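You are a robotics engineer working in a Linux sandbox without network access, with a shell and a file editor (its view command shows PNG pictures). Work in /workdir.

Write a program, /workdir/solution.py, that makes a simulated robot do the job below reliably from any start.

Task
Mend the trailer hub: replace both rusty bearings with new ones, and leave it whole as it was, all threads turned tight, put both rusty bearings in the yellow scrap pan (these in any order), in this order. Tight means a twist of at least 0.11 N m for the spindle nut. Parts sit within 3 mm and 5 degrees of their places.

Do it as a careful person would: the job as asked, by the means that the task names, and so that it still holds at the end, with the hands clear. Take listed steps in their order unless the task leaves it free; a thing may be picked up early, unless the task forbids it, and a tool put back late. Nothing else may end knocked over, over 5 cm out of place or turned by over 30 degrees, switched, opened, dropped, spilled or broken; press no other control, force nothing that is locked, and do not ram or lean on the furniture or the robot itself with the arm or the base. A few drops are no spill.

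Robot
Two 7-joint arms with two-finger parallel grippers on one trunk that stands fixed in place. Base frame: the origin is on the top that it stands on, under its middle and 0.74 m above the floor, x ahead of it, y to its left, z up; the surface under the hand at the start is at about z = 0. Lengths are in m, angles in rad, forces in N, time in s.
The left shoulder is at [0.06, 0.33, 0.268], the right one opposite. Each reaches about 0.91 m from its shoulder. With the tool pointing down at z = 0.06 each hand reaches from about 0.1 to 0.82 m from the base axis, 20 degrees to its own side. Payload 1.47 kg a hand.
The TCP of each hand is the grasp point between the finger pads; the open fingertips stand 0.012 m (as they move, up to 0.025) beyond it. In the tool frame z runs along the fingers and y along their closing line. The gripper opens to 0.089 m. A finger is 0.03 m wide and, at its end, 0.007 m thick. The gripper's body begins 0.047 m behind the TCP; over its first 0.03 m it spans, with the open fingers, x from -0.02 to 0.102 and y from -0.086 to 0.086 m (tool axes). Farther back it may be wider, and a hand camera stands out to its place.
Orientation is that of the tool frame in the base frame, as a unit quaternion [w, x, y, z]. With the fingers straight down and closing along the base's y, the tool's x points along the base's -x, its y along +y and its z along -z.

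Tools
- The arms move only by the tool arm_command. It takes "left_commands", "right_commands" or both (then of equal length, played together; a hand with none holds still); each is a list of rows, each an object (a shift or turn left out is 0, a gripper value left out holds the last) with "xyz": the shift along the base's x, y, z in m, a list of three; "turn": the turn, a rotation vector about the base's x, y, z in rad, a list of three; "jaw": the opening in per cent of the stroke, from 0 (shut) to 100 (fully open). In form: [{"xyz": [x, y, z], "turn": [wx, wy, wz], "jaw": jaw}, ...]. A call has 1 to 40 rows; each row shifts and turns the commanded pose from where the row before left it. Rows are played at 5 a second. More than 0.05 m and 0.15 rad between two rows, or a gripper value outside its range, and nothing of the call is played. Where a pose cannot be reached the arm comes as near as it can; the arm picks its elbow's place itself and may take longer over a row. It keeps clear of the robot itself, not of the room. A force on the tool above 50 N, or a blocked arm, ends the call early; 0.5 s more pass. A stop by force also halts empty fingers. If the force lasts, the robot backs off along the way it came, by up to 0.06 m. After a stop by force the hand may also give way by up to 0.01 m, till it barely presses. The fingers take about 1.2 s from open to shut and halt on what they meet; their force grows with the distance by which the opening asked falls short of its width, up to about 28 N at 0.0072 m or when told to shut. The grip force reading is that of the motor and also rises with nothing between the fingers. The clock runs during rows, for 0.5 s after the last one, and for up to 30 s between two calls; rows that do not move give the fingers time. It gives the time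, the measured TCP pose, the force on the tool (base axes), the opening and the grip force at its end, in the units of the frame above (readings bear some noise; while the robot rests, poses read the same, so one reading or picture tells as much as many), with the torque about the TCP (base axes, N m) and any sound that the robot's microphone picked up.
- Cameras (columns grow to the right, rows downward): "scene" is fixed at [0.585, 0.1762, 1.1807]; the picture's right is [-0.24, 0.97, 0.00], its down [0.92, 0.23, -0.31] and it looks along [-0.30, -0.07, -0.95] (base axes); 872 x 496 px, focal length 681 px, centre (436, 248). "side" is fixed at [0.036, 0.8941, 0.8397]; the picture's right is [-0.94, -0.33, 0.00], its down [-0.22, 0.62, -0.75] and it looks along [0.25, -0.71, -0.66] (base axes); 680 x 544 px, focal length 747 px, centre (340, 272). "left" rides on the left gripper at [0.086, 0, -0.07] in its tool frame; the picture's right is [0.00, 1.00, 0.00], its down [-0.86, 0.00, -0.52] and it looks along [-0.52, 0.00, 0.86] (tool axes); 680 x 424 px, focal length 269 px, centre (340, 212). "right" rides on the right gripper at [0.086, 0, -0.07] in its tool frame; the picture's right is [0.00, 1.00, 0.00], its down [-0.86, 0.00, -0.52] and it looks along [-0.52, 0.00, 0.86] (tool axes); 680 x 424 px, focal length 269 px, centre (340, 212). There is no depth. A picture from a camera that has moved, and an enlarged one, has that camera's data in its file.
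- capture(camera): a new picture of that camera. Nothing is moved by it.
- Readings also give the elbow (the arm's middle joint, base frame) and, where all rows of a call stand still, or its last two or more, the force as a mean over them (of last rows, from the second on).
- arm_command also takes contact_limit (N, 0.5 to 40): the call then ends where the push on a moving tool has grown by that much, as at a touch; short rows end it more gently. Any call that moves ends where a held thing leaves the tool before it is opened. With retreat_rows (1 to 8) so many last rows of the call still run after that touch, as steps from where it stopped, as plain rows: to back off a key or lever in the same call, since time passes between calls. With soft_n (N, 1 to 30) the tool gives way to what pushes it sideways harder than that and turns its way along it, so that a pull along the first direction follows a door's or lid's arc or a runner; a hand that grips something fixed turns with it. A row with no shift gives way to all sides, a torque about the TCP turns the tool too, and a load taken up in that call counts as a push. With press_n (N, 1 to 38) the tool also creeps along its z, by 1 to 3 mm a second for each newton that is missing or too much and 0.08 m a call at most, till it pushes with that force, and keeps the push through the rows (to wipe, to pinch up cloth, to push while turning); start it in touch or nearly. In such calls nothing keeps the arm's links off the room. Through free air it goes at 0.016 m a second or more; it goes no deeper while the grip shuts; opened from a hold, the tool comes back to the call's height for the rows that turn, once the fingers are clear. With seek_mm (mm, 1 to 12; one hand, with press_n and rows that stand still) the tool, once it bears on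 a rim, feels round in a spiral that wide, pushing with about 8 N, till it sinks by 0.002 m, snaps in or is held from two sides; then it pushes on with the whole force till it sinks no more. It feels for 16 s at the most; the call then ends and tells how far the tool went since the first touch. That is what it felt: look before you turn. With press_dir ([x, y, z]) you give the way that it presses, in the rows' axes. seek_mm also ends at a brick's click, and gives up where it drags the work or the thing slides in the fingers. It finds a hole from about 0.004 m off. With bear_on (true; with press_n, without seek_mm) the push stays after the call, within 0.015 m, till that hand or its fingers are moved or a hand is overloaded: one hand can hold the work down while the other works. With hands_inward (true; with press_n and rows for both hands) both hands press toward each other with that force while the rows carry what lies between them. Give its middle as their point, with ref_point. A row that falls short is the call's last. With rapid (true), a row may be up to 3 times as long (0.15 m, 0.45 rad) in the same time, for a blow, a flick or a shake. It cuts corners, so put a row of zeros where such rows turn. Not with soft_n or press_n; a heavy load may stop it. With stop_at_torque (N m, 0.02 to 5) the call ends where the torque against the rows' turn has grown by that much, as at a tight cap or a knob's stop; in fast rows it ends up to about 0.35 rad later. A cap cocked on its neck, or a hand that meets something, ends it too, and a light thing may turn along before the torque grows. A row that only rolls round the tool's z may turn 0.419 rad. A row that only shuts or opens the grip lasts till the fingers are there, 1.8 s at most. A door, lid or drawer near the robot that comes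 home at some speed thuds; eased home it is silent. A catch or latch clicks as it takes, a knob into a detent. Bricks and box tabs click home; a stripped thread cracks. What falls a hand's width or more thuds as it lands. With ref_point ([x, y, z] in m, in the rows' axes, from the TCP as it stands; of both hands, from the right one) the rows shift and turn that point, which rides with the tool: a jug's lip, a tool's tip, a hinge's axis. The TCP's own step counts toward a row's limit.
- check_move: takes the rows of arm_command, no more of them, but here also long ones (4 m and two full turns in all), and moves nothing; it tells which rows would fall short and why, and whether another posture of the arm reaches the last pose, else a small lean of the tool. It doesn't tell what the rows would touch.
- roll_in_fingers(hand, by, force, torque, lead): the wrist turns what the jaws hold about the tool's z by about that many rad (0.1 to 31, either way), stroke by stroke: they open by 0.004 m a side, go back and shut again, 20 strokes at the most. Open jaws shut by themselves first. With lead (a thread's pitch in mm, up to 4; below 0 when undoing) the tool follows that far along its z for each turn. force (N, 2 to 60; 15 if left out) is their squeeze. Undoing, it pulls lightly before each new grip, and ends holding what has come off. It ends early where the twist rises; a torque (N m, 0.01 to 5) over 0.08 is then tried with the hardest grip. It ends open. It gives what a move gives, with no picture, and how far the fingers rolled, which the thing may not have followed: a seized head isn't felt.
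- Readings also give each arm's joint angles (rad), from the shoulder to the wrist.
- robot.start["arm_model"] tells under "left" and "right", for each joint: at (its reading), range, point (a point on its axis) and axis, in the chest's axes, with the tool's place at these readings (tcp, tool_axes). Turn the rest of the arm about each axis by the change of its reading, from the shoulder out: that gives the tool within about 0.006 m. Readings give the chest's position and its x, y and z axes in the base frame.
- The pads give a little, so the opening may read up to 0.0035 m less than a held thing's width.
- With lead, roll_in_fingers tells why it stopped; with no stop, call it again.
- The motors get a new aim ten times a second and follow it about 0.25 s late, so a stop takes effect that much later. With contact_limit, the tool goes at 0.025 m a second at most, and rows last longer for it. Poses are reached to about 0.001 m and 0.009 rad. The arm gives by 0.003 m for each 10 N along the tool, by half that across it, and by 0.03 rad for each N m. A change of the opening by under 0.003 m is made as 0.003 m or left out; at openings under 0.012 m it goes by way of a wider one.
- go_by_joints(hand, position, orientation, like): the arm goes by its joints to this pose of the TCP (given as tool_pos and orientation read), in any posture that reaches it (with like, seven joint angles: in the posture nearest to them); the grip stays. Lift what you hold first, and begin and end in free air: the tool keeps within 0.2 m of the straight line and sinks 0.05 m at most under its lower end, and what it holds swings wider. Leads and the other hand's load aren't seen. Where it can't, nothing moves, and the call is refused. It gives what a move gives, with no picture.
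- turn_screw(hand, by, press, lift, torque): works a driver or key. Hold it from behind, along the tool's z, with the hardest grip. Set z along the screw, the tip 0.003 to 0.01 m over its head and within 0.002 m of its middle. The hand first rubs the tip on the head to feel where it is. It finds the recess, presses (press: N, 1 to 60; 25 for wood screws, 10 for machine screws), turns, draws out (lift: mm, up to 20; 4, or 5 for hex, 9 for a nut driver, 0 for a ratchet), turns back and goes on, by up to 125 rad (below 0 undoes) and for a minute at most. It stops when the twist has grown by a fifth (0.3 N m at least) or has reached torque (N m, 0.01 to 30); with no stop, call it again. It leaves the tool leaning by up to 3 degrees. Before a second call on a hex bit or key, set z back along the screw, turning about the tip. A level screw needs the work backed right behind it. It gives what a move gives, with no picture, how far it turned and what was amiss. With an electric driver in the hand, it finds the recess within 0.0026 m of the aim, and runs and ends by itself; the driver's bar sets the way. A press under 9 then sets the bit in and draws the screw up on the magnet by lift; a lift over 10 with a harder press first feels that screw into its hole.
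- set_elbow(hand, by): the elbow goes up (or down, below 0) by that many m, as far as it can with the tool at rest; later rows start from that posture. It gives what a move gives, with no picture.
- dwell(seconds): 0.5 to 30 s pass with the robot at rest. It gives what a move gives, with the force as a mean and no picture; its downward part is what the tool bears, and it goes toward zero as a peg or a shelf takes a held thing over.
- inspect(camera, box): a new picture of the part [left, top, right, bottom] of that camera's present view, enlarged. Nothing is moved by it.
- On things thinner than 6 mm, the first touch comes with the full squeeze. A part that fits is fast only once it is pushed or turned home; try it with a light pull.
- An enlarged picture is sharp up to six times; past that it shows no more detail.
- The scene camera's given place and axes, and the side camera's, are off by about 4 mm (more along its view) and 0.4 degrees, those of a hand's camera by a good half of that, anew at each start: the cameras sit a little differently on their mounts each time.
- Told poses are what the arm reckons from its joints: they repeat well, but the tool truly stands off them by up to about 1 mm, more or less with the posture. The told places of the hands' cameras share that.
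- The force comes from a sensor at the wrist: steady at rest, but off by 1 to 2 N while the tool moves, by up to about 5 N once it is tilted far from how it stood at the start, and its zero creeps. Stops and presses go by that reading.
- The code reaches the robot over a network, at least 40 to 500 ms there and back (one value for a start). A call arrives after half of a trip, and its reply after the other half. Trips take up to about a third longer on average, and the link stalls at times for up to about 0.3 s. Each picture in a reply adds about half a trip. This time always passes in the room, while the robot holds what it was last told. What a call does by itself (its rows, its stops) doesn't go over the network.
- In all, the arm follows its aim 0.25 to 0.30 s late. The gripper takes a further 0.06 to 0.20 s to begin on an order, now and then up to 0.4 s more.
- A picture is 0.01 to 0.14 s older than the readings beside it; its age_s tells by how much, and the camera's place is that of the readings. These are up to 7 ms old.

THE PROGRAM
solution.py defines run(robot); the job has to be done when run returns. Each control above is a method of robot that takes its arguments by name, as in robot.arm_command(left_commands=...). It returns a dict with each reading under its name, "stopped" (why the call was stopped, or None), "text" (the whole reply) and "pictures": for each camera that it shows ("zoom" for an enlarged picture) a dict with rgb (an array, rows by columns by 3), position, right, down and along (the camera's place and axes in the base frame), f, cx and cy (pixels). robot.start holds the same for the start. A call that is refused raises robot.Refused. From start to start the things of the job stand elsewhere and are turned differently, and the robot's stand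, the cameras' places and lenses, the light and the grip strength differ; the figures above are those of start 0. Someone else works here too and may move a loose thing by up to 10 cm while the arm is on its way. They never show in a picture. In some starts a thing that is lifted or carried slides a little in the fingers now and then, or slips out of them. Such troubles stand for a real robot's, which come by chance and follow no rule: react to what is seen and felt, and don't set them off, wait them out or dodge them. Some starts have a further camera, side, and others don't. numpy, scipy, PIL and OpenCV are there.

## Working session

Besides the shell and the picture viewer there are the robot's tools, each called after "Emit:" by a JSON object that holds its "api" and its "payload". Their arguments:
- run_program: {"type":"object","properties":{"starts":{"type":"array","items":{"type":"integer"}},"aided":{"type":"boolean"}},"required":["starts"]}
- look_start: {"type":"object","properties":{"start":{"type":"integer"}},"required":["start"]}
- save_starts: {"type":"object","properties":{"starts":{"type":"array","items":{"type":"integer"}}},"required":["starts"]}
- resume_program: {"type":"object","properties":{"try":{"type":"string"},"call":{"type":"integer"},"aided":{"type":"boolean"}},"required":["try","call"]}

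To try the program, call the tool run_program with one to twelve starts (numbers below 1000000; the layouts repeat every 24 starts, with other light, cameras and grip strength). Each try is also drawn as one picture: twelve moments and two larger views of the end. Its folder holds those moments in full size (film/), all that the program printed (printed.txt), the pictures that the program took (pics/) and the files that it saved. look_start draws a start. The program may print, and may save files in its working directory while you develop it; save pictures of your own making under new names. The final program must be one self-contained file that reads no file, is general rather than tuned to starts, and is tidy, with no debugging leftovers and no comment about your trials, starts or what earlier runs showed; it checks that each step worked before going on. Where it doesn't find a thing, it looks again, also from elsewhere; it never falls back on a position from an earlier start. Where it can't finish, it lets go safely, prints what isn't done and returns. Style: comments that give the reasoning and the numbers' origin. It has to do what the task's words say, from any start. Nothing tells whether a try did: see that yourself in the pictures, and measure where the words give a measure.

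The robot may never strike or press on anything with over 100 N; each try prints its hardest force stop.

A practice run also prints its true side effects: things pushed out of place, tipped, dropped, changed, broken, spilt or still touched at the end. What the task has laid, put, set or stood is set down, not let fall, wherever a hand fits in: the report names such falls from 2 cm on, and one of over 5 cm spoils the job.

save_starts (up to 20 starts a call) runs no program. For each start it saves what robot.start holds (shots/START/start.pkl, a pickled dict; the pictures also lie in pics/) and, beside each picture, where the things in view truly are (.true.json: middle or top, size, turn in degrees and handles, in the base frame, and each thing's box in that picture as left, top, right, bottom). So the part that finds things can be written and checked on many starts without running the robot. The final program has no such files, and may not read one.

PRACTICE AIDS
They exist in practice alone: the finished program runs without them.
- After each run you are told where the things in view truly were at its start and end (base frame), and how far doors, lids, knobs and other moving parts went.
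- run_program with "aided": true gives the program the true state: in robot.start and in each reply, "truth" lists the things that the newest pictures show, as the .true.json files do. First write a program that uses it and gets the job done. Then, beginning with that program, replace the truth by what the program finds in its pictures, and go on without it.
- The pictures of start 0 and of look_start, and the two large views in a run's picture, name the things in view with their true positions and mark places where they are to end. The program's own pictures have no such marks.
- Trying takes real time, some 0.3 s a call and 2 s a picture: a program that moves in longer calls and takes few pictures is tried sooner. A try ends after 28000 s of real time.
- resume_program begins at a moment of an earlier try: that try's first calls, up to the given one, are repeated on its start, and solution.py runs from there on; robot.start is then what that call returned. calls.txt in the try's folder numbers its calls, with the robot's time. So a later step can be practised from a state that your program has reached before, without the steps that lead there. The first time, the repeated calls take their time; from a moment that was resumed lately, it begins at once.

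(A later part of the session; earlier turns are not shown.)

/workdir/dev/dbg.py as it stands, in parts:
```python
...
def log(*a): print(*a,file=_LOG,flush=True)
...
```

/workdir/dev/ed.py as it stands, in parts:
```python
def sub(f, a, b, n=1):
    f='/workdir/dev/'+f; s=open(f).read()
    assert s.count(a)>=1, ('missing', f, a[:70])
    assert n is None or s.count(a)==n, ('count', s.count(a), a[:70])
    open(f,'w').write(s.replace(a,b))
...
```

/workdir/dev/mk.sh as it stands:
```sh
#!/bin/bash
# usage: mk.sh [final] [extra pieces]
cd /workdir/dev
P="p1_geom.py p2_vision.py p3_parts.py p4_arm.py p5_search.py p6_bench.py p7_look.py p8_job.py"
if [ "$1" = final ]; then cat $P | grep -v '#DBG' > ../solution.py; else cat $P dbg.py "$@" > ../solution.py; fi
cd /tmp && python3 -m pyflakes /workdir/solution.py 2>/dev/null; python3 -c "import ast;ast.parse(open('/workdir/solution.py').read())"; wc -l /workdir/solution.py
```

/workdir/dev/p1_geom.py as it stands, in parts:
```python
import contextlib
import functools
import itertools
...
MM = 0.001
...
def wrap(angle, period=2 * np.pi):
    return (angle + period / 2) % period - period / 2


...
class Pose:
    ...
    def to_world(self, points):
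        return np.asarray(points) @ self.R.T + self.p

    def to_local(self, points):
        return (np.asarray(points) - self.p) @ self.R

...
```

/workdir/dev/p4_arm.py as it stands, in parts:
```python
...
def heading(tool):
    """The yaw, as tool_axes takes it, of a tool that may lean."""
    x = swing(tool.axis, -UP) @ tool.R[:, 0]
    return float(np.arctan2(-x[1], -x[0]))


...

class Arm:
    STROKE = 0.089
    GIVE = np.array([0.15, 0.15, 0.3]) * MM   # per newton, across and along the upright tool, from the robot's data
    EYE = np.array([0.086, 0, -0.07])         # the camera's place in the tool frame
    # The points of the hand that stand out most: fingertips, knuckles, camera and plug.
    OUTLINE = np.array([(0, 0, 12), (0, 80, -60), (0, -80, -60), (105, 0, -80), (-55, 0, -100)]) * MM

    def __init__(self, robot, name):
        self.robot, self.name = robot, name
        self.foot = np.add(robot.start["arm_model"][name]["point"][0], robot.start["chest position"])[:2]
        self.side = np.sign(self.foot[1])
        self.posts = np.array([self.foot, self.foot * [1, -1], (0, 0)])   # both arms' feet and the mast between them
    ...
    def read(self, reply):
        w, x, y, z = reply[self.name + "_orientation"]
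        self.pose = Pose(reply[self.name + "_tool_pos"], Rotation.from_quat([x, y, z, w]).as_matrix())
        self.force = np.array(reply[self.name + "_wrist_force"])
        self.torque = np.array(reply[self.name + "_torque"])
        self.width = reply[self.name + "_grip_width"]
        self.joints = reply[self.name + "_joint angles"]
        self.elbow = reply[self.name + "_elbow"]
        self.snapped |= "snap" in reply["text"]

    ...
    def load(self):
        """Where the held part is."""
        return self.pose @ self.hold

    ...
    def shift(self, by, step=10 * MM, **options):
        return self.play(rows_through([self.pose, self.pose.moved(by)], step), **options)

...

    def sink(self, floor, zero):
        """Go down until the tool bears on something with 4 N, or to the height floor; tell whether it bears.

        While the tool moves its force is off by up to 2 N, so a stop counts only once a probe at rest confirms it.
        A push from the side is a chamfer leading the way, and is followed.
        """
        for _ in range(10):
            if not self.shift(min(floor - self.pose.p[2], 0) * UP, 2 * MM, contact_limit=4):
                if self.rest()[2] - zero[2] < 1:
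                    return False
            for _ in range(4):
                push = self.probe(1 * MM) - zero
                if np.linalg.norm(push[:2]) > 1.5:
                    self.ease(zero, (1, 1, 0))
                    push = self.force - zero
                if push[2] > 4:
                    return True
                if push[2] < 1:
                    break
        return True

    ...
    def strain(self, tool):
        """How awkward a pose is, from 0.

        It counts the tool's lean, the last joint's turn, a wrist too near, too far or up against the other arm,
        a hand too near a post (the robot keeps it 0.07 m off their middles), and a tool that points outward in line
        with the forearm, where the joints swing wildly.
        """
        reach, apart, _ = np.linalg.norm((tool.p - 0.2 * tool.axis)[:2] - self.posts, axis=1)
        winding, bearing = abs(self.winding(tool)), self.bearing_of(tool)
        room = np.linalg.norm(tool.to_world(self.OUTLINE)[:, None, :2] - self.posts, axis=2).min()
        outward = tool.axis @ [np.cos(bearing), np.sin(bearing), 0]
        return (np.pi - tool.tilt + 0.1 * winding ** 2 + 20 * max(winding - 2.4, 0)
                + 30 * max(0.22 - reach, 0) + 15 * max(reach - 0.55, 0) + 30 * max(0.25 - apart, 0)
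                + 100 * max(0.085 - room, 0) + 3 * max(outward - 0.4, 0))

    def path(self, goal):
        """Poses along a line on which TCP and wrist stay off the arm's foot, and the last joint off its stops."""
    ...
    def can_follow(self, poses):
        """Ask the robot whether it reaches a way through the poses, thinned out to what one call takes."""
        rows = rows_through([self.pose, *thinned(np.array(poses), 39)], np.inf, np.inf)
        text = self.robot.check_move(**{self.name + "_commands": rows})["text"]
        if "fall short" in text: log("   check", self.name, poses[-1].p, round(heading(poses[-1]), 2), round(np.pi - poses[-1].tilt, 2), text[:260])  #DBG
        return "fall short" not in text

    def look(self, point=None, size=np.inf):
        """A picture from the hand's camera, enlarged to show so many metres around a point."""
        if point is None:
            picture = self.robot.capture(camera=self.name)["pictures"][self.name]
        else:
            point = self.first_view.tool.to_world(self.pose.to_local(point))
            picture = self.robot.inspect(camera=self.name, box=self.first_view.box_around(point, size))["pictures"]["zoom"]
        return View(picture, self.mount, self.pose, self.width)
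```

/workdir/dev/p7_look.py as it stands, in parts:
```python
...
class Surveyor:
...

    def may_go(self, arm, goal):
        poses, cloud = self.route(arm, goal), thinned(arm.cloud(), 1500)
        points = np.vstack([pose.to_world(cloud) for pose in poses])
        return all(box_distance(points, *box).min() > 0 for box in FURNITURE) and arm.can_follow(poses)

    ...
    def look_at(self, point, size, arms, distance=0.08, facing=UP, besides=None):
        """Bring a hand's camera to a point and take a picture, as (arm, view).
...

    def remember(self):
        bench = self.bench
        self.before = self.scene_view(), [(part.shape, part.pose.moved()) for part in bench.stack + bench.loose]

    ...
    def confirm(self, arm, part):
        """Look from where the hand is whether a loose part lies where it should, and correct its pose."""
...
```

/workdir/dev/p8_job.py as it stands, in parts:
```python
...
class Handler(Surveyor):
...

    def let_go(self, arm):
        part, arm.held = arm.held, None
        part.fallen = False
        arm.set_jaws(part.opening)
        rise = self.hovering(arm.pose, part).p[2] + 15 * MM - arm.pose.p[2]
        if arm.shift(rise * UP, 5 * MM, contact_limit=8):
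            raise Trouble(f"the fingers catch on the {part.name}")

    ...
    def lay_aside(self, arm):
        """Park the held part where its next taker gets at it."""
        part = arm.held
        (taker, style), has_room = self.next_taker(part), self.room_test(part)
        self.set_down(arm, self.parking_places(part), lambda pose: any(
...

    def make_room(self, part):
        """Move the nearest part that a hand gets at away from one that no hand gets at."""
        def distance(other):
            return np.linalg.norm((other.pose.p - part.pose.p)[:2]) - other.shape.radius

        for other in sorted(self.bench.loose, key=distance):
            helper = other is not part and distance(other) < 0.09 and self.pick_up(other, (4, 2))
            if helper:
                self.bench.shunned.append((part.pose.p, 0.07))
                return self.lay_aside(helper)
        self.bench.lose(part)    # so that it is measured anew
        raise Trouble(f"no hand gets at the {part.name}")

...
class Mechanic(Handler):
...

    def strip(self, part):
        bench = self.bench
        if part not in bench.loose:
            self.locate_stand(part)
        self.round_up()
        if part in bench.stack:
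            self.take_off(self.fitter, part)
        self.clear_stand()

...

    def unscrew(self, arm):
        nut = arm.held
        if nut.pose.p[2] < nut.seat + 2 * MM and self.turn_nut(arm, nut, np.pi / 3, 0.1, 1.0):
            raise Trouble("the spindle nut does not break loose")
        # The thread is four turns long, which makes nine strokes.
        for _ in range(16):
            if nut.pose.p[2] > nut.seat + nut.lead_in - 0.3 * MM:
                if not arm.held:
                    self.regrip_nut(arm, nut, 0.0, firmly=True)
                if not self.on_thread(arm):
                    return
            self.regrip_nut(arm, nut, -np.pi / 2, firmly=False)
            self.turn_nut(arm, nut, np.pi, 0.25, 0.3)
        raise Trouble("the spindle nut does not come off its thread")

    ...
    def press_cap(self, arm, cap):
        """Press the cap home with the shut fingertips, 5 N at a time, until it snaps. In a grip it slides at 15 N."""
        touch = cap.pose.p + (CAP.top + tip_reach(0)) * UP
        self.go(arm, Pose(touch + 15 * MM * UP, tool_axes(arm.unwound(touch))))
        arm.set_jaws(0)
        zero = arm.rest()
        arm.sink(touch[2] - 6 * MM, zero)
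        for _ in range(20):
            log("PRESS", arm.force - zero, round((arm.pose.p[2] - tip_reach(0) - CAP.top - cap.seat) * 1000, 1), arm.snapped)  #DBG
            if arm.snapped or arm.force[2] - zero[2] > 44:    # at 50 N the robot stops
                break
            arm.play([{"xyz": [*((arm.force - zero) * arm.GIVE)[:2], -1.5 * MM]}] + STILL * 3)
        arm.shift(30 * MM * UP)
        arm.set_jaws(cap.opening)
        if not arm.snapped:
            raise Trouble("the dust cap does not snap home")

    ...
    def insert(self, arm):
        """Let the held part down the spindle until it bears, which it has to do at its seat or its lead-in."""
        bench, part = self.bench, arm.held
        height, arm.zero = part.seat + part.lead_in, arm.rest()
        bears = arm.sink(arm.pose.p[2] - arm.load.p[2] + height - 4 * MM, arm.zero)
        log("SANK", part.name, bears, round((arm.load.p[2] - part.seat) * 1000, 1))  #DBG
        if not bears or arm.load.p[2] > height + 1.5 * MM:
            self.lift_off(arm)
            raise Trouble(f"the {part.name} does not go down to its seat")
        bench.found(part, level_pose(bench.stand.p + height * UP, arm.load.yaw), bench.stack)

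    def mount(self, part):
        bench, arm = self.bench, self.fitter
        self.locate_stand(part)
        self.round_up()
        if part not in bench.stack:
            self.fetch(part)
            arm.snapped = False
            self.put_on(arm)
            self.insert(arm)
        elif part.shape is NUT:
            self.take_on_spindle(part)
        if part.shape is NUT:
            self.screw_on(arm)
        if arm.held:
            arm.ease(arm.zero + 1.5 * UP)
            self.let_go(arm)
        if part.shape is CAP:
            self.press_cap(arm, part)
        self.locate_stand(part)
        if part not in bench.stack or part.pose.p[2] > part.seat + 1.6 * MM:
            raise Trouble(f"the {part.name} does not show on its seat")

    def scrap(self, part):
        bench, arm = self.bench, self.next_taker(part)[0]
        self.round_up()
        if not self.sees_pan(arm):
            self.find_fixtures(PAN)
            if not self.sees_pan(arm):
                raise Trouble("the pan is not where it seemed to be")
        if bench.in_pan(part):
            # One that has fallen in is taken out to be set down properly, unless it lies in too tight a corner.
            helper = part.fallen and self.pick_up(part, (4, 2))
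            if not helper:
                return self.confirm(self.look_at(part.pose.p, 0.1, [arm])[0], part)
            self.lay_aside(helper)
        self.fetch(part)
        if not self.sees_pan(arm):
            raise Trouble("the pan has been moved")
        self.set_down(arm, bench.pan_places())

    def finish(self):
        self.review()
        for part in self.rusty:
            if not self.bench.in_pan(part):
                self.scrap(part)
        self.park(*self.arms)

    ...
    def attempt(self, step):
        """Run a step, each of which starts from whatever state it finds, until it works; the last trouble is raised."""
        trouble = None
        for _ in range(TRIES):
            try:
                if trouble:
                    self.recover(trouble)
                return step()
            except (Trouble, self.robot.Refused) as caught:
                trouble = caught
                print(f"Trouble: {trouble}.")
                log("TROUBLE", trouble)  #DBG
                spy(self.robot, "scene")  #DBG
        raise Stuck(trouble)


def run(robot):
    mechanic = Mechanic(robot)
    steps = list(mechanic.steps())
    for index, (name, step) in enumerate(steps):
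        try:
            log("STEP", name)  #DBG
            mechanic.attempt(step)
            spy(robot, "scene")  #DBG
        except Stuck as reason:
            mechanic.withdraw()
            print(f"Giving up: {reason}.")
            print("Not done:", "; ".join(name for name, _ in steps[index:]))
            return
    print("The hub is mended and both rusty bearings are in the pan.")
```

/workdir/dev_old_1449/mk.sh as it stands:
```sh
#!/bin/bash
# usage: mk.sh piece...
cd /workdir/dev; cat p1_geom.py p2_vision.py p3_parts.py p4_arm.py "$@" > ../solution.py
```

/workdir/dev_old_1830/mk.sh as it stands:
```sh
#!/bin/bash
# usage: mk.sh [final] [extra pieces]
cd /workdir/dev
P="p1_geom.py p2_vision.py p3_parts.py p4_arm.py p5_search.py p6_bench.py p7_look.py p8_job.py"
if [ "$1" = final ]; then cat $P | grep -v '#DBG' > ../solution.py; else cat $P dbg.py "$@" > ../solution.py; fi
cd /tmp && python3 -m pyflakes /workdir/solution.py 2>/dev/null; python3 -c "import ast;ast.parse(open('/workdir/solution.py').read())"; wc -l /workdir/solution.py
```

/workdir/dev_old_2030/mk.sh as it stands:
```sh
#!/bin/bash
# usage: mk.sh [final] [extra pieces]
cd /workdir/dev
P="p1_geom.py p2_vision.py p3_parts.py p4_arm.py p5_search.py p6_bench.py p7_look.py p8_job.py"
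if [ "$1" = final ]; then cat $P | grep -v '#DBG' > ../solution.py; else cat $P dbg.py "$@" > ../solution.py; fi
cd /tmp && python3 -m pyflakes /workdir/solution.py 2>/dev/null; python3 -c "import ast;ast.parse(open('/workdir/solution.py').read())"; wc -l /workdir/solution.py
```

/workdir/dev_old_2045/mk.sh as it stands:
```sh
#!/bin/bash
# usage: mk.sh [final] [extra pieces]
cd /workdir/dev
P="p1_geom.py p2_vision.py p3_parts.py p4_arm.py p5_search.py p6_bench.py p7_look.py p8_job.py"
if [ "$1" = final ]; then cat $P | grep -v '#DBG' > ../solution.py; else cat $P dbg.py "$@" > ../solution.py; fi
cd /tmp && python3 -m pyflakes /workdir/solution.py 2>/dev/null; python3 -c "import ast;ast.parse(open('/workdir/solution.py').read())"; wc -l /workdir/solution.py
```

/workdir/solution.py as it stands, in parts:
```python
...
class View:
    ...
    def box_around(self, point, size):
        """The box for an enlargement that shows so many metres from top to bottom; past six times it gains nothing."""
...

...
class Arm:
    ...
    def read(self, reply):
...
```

```bash
cd /workdir; cp -r dev dev_old_0700; n=$(grep -n "short: row 1 (" runs/032_start71/trace.txt | head -1 | cut -d: -f1); sed -n "$((n-3)),$((n))p" runs/032_start71/trace.txt | cut -c1-260
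cat > /tmp/e1.py <<'EOF'
import sys; sys.path.insert(0,'/workdir/dev')
from ed import *
sub('p4_arm.py','''        return "fall short" not in text
''','''        # The first row is the lift with which every way begins, so it is no ground for choosing between them.
        return "fall short" not in text or "fall short: row 1 (" in text
''')
sub('p4_arm.py','30 * max(0.25 - apart, 0)','40 * max(0.25 - apart, 0)')
sub('p4_arm.py','''    def sink(self, floor, zero):
        """Go down until the tool bears on something with 4 N, or to the height floor; tell whether it bears.
''','''    def sink(self, floor, zero, force=4):
        """Go down until the tool bears on something with a force, or to the height floor; tell whether it bears.
''')
sub('p4_arm.py','''        for _ in range(10):
            if not self.shift(min(floor''','''        for _ in range(20):
            if not self.shift(min(floor''')
sub('p4_arm.py','''                if push[2] > 4:
''','''                if push[2] > force:
''')
sub('p8_job.py','''        bears = arm.sink(arm.pose.p[2] - arm.load.p[2] + height - 4 * MM, arm.zero)
''','''        floor = arm.pose.p[2] - arm.load.p[2] + height - 4 * MM
        bears = arm.sink(floor, arm.zero)
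        if bears and arm.load.p[2] > height + 1.5 * MM:
            # A bearing has to draw the hub onto the axis, which takes a firmer push; the grip holds some 15 N.
            log("FIRMER", part.name, round((arm.load.p[2] - part.seat) * 1000, 1))  #DBG
            bears = arm.sink(floor, arm.zero, 8)
''')
EOF
cat dev/ed.py; python3 /tmp/e1.py; cat dev/p2_vision.py
```

```text
    t1860/2884 l n3 d[0 0 0] w0.00   -> [ 204.9 -224.3   49.5] hd1.57 F[-0.2  0.2  0.7] T-0.03 w55.6 j[ 1.8  0.6 -0.5  1.8  0.4  0.8 -0.5] 
    t1863/2887 l n1 d[0 0 0] w0.00 0.0  -> [ 204.8 -224.3   49.5] hd1.57 F[-0.3  0.2  0.9] T-0.03 w40.8 j[ 1.8  0.6 -0.5  1.8  0.4  0.8 -0.5] 
    t1864/2890 l n3 d[0 0 0] w0.00   -> [ 204.8 -224.3   49.5] hd1.57 F[-0.3  0.   0.8] T-0.02 w40.8 j[ 1.8  0.6 -0.5  1.8  0.4  0.8 -0.5] 
   check left [0.241 0.249 0.204] 2.88 0.0 left hand would fall short: row 1 (row 1: the arm would meet the other arm; short by 0.035 m and 0.0 rad; another posture of the arm reaches the last pose)
def sub(f, a, b, n=1):
    f='/workdir/dev/'+f; s=open(f).read()
    assert s.count(a)>=1, ('missing', f, a[:70])
    assert n is None or s.count(a)==n, ('count', s.count(a), a[:70])
    open(f,'w').write(s.replace(a,b))
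def between(f, a, b, new):
    f='/workdir/dev/'+f; s=open(f).read(); i=s.index(a); j=s.index(b,i) if b else len(s)
    open(f,'w').write(s[:i]+new+s[j:])


# ---------------------------------------------------------------- the hand's own shape

def tip_reach(width):
    """How far the fingertips stand beyond the TCP: they swing on 55 mm links, from 12 mm when open."""
    return np.sqrt(0.055 ** 2 - (width / 2 - 0.009) ** 2) - 0.030


def hand_boxes(width):
    """The hand as boxes (low, high) in the tool frame, measured in pictures of it; the pads come first."""
    w, t = width / 2 / MM, tip_reach(width) / MM
    knuckle = 55 + 0.72 * w
    finger = [((-15, w, t - 9), (15, w + 7, t)),
              ((-15, w, t - 42), (15, w + 13, t - 9)),
              ((-14, w + 2, t - 54), (14, w + 26, t - 42)),
              ((-14, w + 2, t - 88), (14, knuckle, t - 54))]
    boxes = [box for low, high in finger
             for box in ((low, high), ((low[0], -high[1], low[2]), (high[0], -low[1], high[2])))]
    boxes += [((-22, -50, -85), (28, 50, -47)),       # palm
              ((-38, -50, -160), (38, 50, -85)),      # motor
              ((-56, -17, -120), (-30, 17, -82)),     # plug
              ((-45, -45, -290), (45, 45, -160)),     # wrist
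              ((38, -6, -126), (80, 6, -88)),         # camera bracket
              ((74, -15, -98), (108, 15, -64))]       # camera
    return np.array(boxes) * MM


@functools.lru_cache(maxsize=32)
def hand_points(width):
    """Points over the hand's surface, at most 7 mm apart: closer than the thinnest thing around, a stud."""
    clouds = []
    for low, high in hand_boxes(width):
        lines = [np.linspace(a, b, 2 + int((b - a) / 0.007)) for a, b in zip(low, high)]
        grid = np.stack(np.meshgrid(*lines), -1).reshape(-1, 3)
        clouds.append(grid[box_distance(grid, low, high) > -1e-6])
    return np.vstack(clouds)


# The wrist joint, 0.11 m thick, lies 0.247 m behind the TCP and 0.076 m off its axis, to a side that the arm picks.
WRIST = np.vstack([ring_edge(0.076 + 0.055 * np.cos(angle), -0.247 + 0.055 * np.sin(angle), most=48)[:, :3]
                   for angle in np.linspace(0, np.pi, 12)])


# ---------------------------------------------------------------- pictures

# The least and most hue (degrees), saturation and brightness (as a share of the picture's median).
RED = ((-25, 0.5, 0.2), (27, 1, 9))         # the cap, and rust
YELLOW = ((32, 0.55, 0.6), (60, 1, 9))      # the pan; the board's wood stays under a saturation of 0.5
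DARK = ((-180, 0, 0.3), (180, 0.35, 0.72))  # the mat
PALE = ((-180, 0, 1.15), (180, 0.28, 9))    # the leaflet

TABLE = np.array([(0.0, -0.66), (0.74, 0.66)])  # the part of the top ahead of the trunk that the hands reach


def on_table(points):
    return box_distance(points[..., :2], *TABLE) <= 0


def lookup(image, uv):
    flat = uv.reshape(-1, 2).astype(np.float32)
    padded = np.resize(flat, (len(flat) // 1000 + 1, 1000, 2))
    values = cv2.remap(image, padded, None, cv2.INTER_LINEAR, borderMode=cv2.BORDER_CONSTANT)
    return values.reshape(-1, image.shape[2])[:len(flat)].reshape(*uv.shape[:-1], -1)


class Mount:
    """How a camera truly sits, as a shift and turn in its own axes, with what is still unsure of it."""

    def __init__(self, shift, tilt):
        self.error = np.zeros(6)
        self.covariance = np.diag([shift] * 3 + [tilt] * 3) ** 2


class View:
    """One picture with its camera, and the hand that may stand in front of it."""

    def __init__(self, picture, mount, tool=None, width=None):
        self.rgb, self.f = picture["rgb"], picture["f"]
        self.centre = np.array([picture["cx"], picture["cy"]]) - 0.5
        axes = np.column_stack([picture["right"], picture["down"], picture["along"]])
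        self.told = Pose(picture["position"], Rotation.from_matrix(axes).as_matrix())
        self.mount, self.tool, self.width = mount, tool, width
        self.size = np.array(self.rgb.shape[1::-1])
        self.fields = {}

    def camera(self, error=None):
        error = self.mount.error if error is None else error
        return self.told @ Pose(error[:3], turn(error[3:]))

    def project(self, points, error=None):
        local = self.camera(error).to_local(points)
        return self.centre + self.f * local[..., :2] / np.maximum(local[..., 2:], 1e-3)

    def painted(self, paint):
        """Which pixels have one of the colours RED, YELLOW, DARK or PALE."""
        hue, saturation, value = cv2.split(cv2.cvtColor(cv2.blur(self.rgb, (3, 3)), cv2.COLOR_RGB2HSV))
        colour = np.dstack([wrap(2.0 * hue, 360), saturation / 255, value / np.median(value)])
        return np.all((colour >= paint[0]) & (colour <= paint[1]), axis=2).astype(np.uint8)

    def share_of(self, paint, points):
        """The share of the points in view that have a colour."""
        points = points[self.shows(points)]
        return lookup(self.painted(paint)[..., None], self.project(points)).mean() if len(points) else 0.0

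    def patches(self, paint, z, least):
        """The middles, on the level z, of the largest patches of a colour that cover so many square metres."""
        _, _, stats, middles = cv2.connectedComponentsWithStats(cv2.erode(self.painted(paint), np.ones((3, 3))))
        found = [(area / self.pixels_per_metre(p) ** 2, p)
                 for area, p in zip(stats[1:, 4], self.on_plane(middles[1:], z)) if on_table(p)]
        return [p for area, p in sorted(found, key=lambda patch: -patch[0])[:3] if area > least]

    def on_plane(self, uv, z):
        camera = self.camera()
        rays = np.concatenate([(uv - self.centre) / self.f, np.ones_like(uv[..., :1])], -1) @ camera.R.T
        return camera.p + rays * (z - camera.p[2]) / np.minimum(rays[..., 2:], -1e-3)

    def pixels_per_metre(self, point):
        return self.f / max(self.camera().to_local(point)[2], 0.02)

    def box_around(self, point, size):
        """The box for an enlargement that shows so many metres from top to bottom; past six times it gains nothing."""
        half = self.size / 2 * np.clip(size * self.pixels_per_metre(point) / self.size[1], 1 / 6, 1)
        middle = np.clip(self.project(point), half, self.size - half)
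        return [int(round(v)) for v in (*(middle - half), *(middle + half))]

    def shows(self, points):
        """Whether points lie in the picture and not behind the hand's own fingers."""
        uv = self.project(points)
        seen = np.all((uv > 3) & (uv < self.size - 4), axis=-1)
        if self.tool is not None:
            eye = self.tool.to_local(self.camera().p)
            rays = self.tool.to_local(points) - eye + 1e-9
            for low, high in hand_boxes(self.width)[:9]:
                a, b = (low - eye) / rays, (high - eye) / rays
                enter = np.minimum(a, b).max(axis=-1)
                seen &= ~((enter < np.maximum(a, b).min(axis=-1)) & (enter > 0) & (enter < 0.97))
        return seen

    def thin_edges(self):
        """Edges one pixel wide, as their direction at twice its angle, so that light and dark sides count alike."""
        image = cv2.GaussianBlur(np.log(self.rgb.astype(np.float32) + 30), (0, 0), 1.2)
        gx, gy = cv2.Scharr(image, -1, 1, 0) / 32, cv2.Scharr(image, -1, 0, 1) / 32
        field = np.dstack([(gx * gx - gy * gy).sum(2), 2 * (gx * gy).sum(2)])
        power = np.linalg.norm(field, axis=2, keepdims=True)
        angle = np.arctan2(field[..., 1], field[..., 0]) / 2
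        across = np.dstack([np.cos(angle), np.sin(angle)])
        grid = np.dstack(np.meshgrid(*map(np.arange, self.size)))
        ridge = (power >= lookup(power, grid + across)) & (power > lookup(power, grid - across))
        # An edge counts by half where it is five times as steep as the picture's grain.
        grain = max(25 * np.percentile(power, 35), 0.008 ** 2)
        return (ridge * field / (power + grain)).astype(np.float32)

    def covered(self, bodies, margin):
        """Which pixels show one of the (shape, pose) bodies, or lie within so many pixels of one."""
        mask = np.zeros(self.rgb.shape[:2], np.uint8)
        for shape, pose in bodies:
            surface = pose.to_world(shape.surface)
            u, v = self.project(surface[self.shows(surface)]).round().astype(int).T
            mask[v, u] = 1
        return cv2.dilate(mask, np.ones((2 * int(margin) + 1,) * 2)) > 0

    def cornered(self, points, radius, known):
        """How much the edges around each point run in different directions, apart from those of known bodies."""
        field, scale = self.edge_field(1).copy(), self.pixels_per_metre(points.mean(axis=0))
        field[self.covered(known, 3 * MM * scale)] = 0
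        window = (int(2.2 * radius * scale),) * 2
        mixed = cv2.blur(np.linalg.norm(field, axis=2), window) - np.linalg.norm(cv2.blur(field, window), axis=2)
        return lookup(mixed[..., None], self.project(points))[:, 0]

    def edge_field(self, blur):
        """The thin edges spread by so many pixels, scaled so that a clear straight edge peaks near 1."""
        blur = round(max(blur, 0.7), 1)
        if not self.fields:
            self.fields[0] = self.thin_edges()
        if blur not in self.fields:
            self.fields[blur] = cv2.GaussianBlur(self.fields[0], (0, 0), blur) * np.float32(blur * 2.5)
        return self.fields[blur]

    def normals(self, edges):
        """Unit normals in the picture of edge points given as rows of point and tangent."""
        along = unit(self.project(edges[:, :3] + 1e-4 * edges[:, 3:]) - self.project(edges[:, :3]))
        return np.c_[-along[:, 1], along[:, 0]]

    def response(self, uv, normals, blur):
        doubled = np.c_[normals[:, 0] ** 2 - normals[:, 1] ** 2, 2 * normals[:, 0] * normals[:, 1]]
        found = lookup(self.edge_field(blur), uv)
        return found[..., 0] * np.float32(doubled[:, 0]) + found[..., 1] * np.float32(doubled[:, 1])


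RAY_STEPS = np.cumsum(np.minimum(0.4 * 1.12 ** np.arange(60), 3.0)) * MM


def unhidden(points, eye, bodies):
    """Whether the lines from points to the eye pass all (shape, pose) bodies."""
    rays = points[:, None] + RAY_STEPS[:, None] * unit(eye - points)[:, None]
    free = np.ones(len(points), bool)
    for shape, pose in bodies:
        free[free] = shape.distance(pose.to_local(rays[free])).min(axis=1) > -0.25 * MM
    return free


def thinned(rows, most):
    return rows[np.linspace(0, len(rows) - 1, min(len(rows), most)).round().astype(int)]


def seen_edges(view, shape, pose, others=(), most=1200):
    """The edge points of a shape, in its own frame, that a view should show."""
    eye = view.camera().p
    edges = thinned(shape.edges(pose.to_local(eye)), most)
    edges = edges[view.shows(pose.to_world(edges[:, :3]))]
    return edges[unhidden(pose.to_world(edges[:, :3]), eye, [(shape, pose), *others])]


def agreement(found, normals):
    """The mean response of an outline in the direction where it is weakest, so that no straight edge passes for it."""
    angles = np.arange(4) * np.pi / 4
    weights = (normals @ [np.cos(angles), np.sin(angles)]) ** 4 + 1e-3
    return (np.clip(found, -0.3, 1) @ np.float32(weights / weights.sum(axis=0))).min(axis=-1)


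def match(views, shape, pose, others=(), slack=0.25 * MM):
    """The share of a shape's visible outline that lies on edges, in the view where it is least."""
    shares = []
    for view in views:
        edges = placed(seen_edges(view, shape, pose, others), pose)
        if len(edges) > 25:
            blur, normals = max(slack * view.pixels_per_metre(pose.p), 1.0), view.normals(edges)
            shares.append(agreement(view.response(view.project(edges[:, :3]), normals, blur), normals))
    return float(min(shares, default=0.0))


def shows_through(view, body, shape, pose):
    """The share of the edges of a shape that show although a body should hide them."""
    edges = placed(seen_edges(view, shape, pose), pose)
    edges = edges[~unhidden(edges[:, :3], view.camera().p, [body])]
    blur = max(0.3 * MM * view.pixels_per_metre(pose.p), 1.0)
    return np.clip(view.response(view.project(edges[:, :3]), view.normals(edges), blur), -0.3, 1).mean()


def fit(views, shape, pose, spread, others=(), windows=(1.5, 0.8, 0.4, 0.2), axes=np.eye(3), calibrate=False):
    """Pull a shape's outline onto the pictures' edges, in ever narrower windows (mm).

    spread: how far the pose may be off, as three shifts and three turns, along and about the axes.
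    With calibrate, the mount of the views' camera is refined along with the pose.
    """
    mount = views[0].mount
    size = 12 if calibrate else 6
    prior = np.zeros((12, 12))
    for block in (slice(0, 3), slice(3, 6)):
        prior[block, block] = axes @ np.diag(1 / np.maximum(spread[block], 1e-5) ** 2) @ axes.T
    prior[6:, 6:] = np.linalg.inv(mount.covariance)
    prior, state = prior[:size, :size], np.zeros(size)
    stiffness = prior

    def pixels(view, edges, x):
        error = mount.error + x[6:] if calibrate else None
        return view.project(pose.moved(x[:3], x[3:6]).to_world(edges[:, :3]), error)

    for window in windows:
        now = pose.moved(state[:3], state[3:6])
        tracks = []
        for view in views:
            edges = seen_edges(view, shape, now, others)
            if len(edges):
                normals, uv = view.normals(placed(edges, now)), pixels(view, edges, state)
                slopes = np.column_stack([((pixels(view, edges, state + 1e-5 * e) - uv) * normals).sum(1) / 1e-5
                                          for e in np.eye(size)])
                tracks.append((view, edges, normals, slopes, max(window * MM * view.pixels_per_metre(now.p), 0.8)))
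        for _ in range(6):
            stiffness, pull = prior.copy(), -prior @ state
            for view, edges, normals, slopes, reach in tracks:
                offsets = np.arange(-3 * reach, 3 * reach + 0.01, min(reach / 2, 1.0))[:, None]
                found = view.response(pixels(view, edges, state) + offsets[..., None] * normals, normals, 0.7)
                found = np.maximum(found, 0) ** 2 * np.exp(-0.5 * (offsets / reach) ** 2) * (offsets[1] - offsets[0])
                total = found.sum(0) + 1e-9
                # Neighbouring points share their errors, so each counts as if it were off by 3 pixels.
                weight = total / (total + 0.3) / 3.0 ** 2
                stiffness += slopes.T @ (slopes * weight[:, None])
                pull += slopes.T @ (weight * (found * offsets).sum(0) / total)
            state += 1.4 * np.linalg.solve(stiffness, pull)
    if calibrate:
        mount.error = mount.error + state[6:]
        mount.covariance = np.linalg.inv(stiffness)[6:, 6:]
    return pose.moved(state[:3], state[3:6])


def scan(view, shape, pose, shifts, slack, others=()):
    """How well the outline of a shape matches at each of many shifts from a pose."""
    edges = placed(thinned(seen_edges(view, shape, pose, others, 320), 120), pose)
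    if len(edges) < 20:
        return np.zeros(len(shifts))
    camera = view.camera()
    x, y, z = np.float32(camera.to_local(edges[:, :3]).T)[:, None] + np.float32(shifts @ camera.R).T[..., None]
    uv = np.dstack([x, y]) * (view.f / np.maximum(z, 1e-3))[..., None] + np.float32(view.centre)
    normals = view.normals(edges)
    return agreement(view.response(uv, normals, slack * view.pixels_per_metre(pose.p)), normals)


def square_grid(reach, step):
    line = np.arange(-round(reach / step), round(reach / step) + 1) * step
    return np.array(list(itertools.product(line, line, [0.0])))


def best_shift(views, shape, pose, reach, others=(), slack=0.6 * MM):
    """The pose, shifted in the level to where its outline matches best."""
    shifts = square_grid(reach, 1 * MM)
    scores = sum(scan(view, shape, pose, shifts, slack, others) for view in views)
    return pose.moved(shifts[np.argmax(scores)])
```

```bash
cd /workdir; dev/mk.sh final; awk 'length>120{print FILENAME":"FNR": "length": "$0}' solution.py; python3 - <<'EOF'
import ast,re
src=open('/workdir/solution.py').read()
t=ast.parse(src)
names=[]
for n in ast.walk(t):
    if isinstance(n,(ast.FunctionDef,ast.ClassDef)): names.append(n.name)
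for n in t.body:
    if isinstance(n,ast.Assign):
        for x in ast.walk(n.targets[0]):
            if isinstance(x,ast.Name): names.append(x.id)
attrs=set(re.findall(r'self\.(\w+)',src))
for n in set(names)|attrs:
    c=len(re.findall(r'\b'+n+r'\b',src))
    if c<2 and not n.startswith('__'): print('once',n)
for a in attrs:
    if len(re.findall(r'\.'+a+r'\b',src))<2: print('attr once',a)
print([n.name for n in ast.walk(t) if isinstance(n,(ast.FunctionDef,ast.ClassDef)) and not ast.get_docstring(n)])
EOF
```

```text
2042 /workdir/solution.py
solution.py:816: 123:             picture = self.robot.inspect(camera=self.name, box=self.first_view.box_around(point, size))["pictures"]["zoom"]
solution.py:1363: 121:         """Count a part as on the spindle or as lost. Its outline is much like that of the next, so it must hide that."""
solution.py:1615: 121:             options.append((cost + np.linalg.norm(tool.p - arm.pose.p) + 0.1 * abs(wrap(yaw - heading(arm.pose))), tool))
attr once make_room
attr once strip
attr once elbow
attr once unscrew
attr once CORNER
attr once insert
attr once OUTLINE
attr once screw_on
attr once finish
attr once any_grips
attr once clear_stand
attr once closing_lines
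attr once remember
attr once start_thread
attr once put_on
attr once survey
attr once leads
attr once press_cap
attr once take_off
attr once overviews
attr once slides_over
attr once tighten
attr once pull_cap
attr once thin_edges
attr once may_go
attr once examine
['unit', 'turn', 'turn_of', 'wrap', 'level_pose', 'box_distance', 'placed', 'loop_edge', 'ring_edge', 'on_table', 'lookup', 'thinned', 'square_grid', 'Arm', 'run', '__init__', '__matmul__', 'inverse', 'to_world', 'to_local', 'raised', 'axis', 'tilt', 'yaw', '__init__', 'distance', 'edges', '__init__', 'distance', 'edges', '__init__', 'distance', 'edges', '__init__', 'distance', 'edges', 'covers', '__init__', 'surface', 'distance', 'edges', '__init__', '__init__', 'camera', 'project', 'on_plane', 'pixels_per_metre', 'response', 'pixels', '__init__', 'read', 'set_jaws', 'shift', '__init__', 'cells', 'under', '__init__', 'body', 'right_way_up', '__init__', 'stand', 'move_stand', 'move_pan', 'assembly', 'forget', 'lose', 'found', 'on_stand', 'in_pan', '__init__', 'may_go', 'go', 'nearest_arm', 'remember', 'let_go', '__init__', 'take_on_spindle', 'strip', 'take_off', 'unscrew', 'mount', 'scrap', 'finish', 'gap', 'failed', 'standing', 'distance', 'line_up']
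```

```bash
cd /workdir; grep -l "Traceback" runs/0[2-4]*/printed.txt | head; ls runs/041_start130 runs/041_start130/film; cat runs/041_start130/printed.txt | head -20; ls runs/*.png 2>/dev/null | tail -3
```

```text
runs/041_start130:
calls.txt
film
film.png
pics
printed.txt
solution.py
trace.txt

runs/041_start130/film:
00_0s.png
01_88s.png
02_167s.png
03_303s.png
04_457s.png
05_705s.png
06_846s.png
07_1048s.png
08_1239s.png
09_1605s.png
10_1755s.png
11_1814s.png
Trouble: the hub body is not where it was.
Trouble: the new outer bearing does not go down to its seat.
The hub is mended and both rusty bearings are in the pan.
```

View /workdir/start0/pics/000_scene.png

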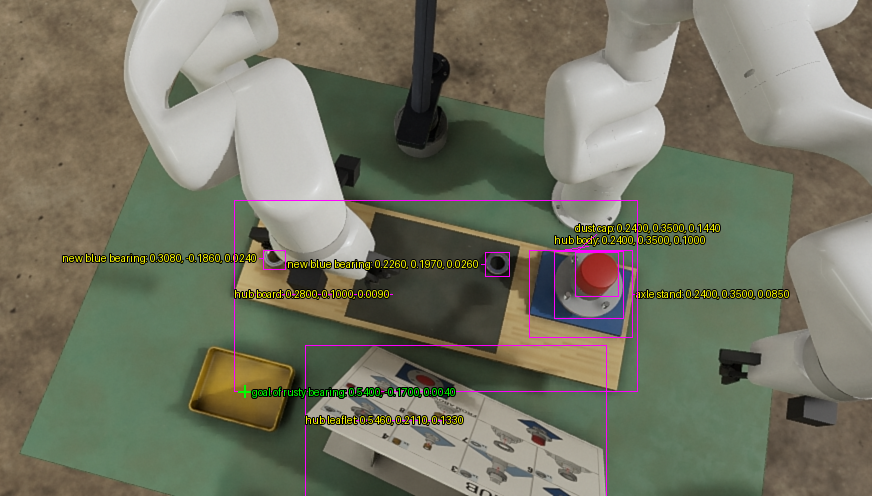

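```bash
cd /workdir; cat > /tmp/e2.py <<'EOF'
import sys; sys.path.insert(0,'/workdir/dev')
from ed import *
sub('p1_geom.py','import contextlib\n','''"""Replace the two rusty bearings of a trailer hub, and put them in the scrap pan.

The hub stands on an upright spindle. One arm takes its seven parts off from the top down, parks them on the board,
and builds the hub up again with the new bearings. Only then do the rusty ones go into the pan, as the task orders.

The parts fit with some 0.35 mm of play, far less than the cameras' told places are off by. So each hand's camera is
first calibrated on the scene, every thing is measured by fitting its outline to close pictures, and the last
millimetres are felt. Every step looks or feels whether it worked, and can start anew from whatever state it finds:
a part that has slipped or been moved is searched for, picked up as it lies and stood upright again.

Lengths are in metres and in the base frame, unless a docstring or the factor MM says otherwise.
"""
import contextlib
''')
sub('p4_arm.py','''            point = self.first_view.tool.to_world(self.pose.to_local(point))
            picture = self.robot.inspect(camera=self.name, box=self.first_view.box_around(point, size))["pictures"]["zoom"]
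''','''            # The camera rides on the tool, so the box can be worked out in any earlier picture of it.
            box = self.first_view.box_around(self.first_view.tool.to_world(self.pose.to_local(point)), size)
            picture = self.robot.inspect(camera=self.name, box=box)["pictures"]["zoom"]
''')
sub('p4_arm.py','''        self.elbow = reply[self.name + "_elbow"]
''','''        self.elbow = reply[self.name + "_elbow"]  #DBG
''')
sub('p4_arm.py','''class Arm:
''','''class Arm:
    """An arm's latest readings, what it holds, and its moves by feel."""

''')
sub('p7_look.py','''"""Count a part as on the spindle or as lost. Its outline is much like that of the next, so it must hide that."""''','''"""Count a part as on the spindle or as lost. The one under it looks much alike, so it has to hide that one."""''')
sub('p7_look.py','''    def may_go(self, arm, goal):
''','''    def may_go(self, arm, goal):
        """Whether the route to a goal is clear of the furniture and within the arm's reach."""
''')
sub('p7_look.py','''    def remember(self):
''','''    def remember(self):
        """Keep a picture of the table, against which a lost part will stand out."""
''')
sub('p8_job.py','''            options.append((cost + np.linalg.norm(tool.p - arm.pose.p) + 0.1 * abs(wrap(yaw - heading(arm.pose))), tool))
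''','''            way = np.linalg.norm(tool.p - arm.pose.p) + 0.1 * abs(wrap(yaw - heading(arm.pose)))
            options.append((cost + way, tool))
''')
sub('p8_job.py','''                return self.lay_aside(helper)
''','''                self.lay_aside(helper)
                return
''')
sub('p8_job.py','''                return self.confirm(self.look_at(part.pose.p, 0.1, [arm])[0], part)
''','''                self.look_at(part.pose.p, 0.1, [arm])
                self.confirm(arm, part)
                return
''')
sub('p8_job.py','''    def let_go(self, arm):
''','''    def let_go(self, arm):
        """Open the fingers around a part that stands, and draw the hand up off it."""
''')
sub('p8_job.py','''    def strip(self, part):
''','''    def strip(self, part):
        """See to it that a part is off the spindle and parked."""
''')
sub('p8_job.py','''    def unscrew(self, arm):
''','''    def unscrew(self, arm):
        """Break the held nut loose and run it up, until a light pull lifts it."""
''')
sub('p8_job.py','''    def mount(self, part):
''','''    def mount(self, part):
        """See to it that a part is on its seat, screwed or pressed home if it needs that, and look at it there."""
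''')
sub('p8_job.py','''    def scrap(self, part):
''','''    def scrap(self, part):
        """See to it that a rusty bearing has been set down in the pan."""
''')
sub('p8_job.py','''    def finish(self):
''','''    def finish(self):
        """Look that both rusty bearings still lie in the pan, and draw the hands back."""
''')
sub('p8_job.py','''                return step()
''','''                step()
                return
''')
sub('p8_job.py','''def run(robot):
''','''def run(robot):
    """Do the job step by step; where a step can't be done, leave off safely and tell what is left."""
''')
EOF
python3 /tmp/e2.py; dev/mk.sh final; awk 'length>120{print FILENAME":"FNR": "length": "$0}' solution.py; dev/mk.sh drop.py
```

```text
2070 /workdir/solution.py
2148 /workdir/solution.py
```

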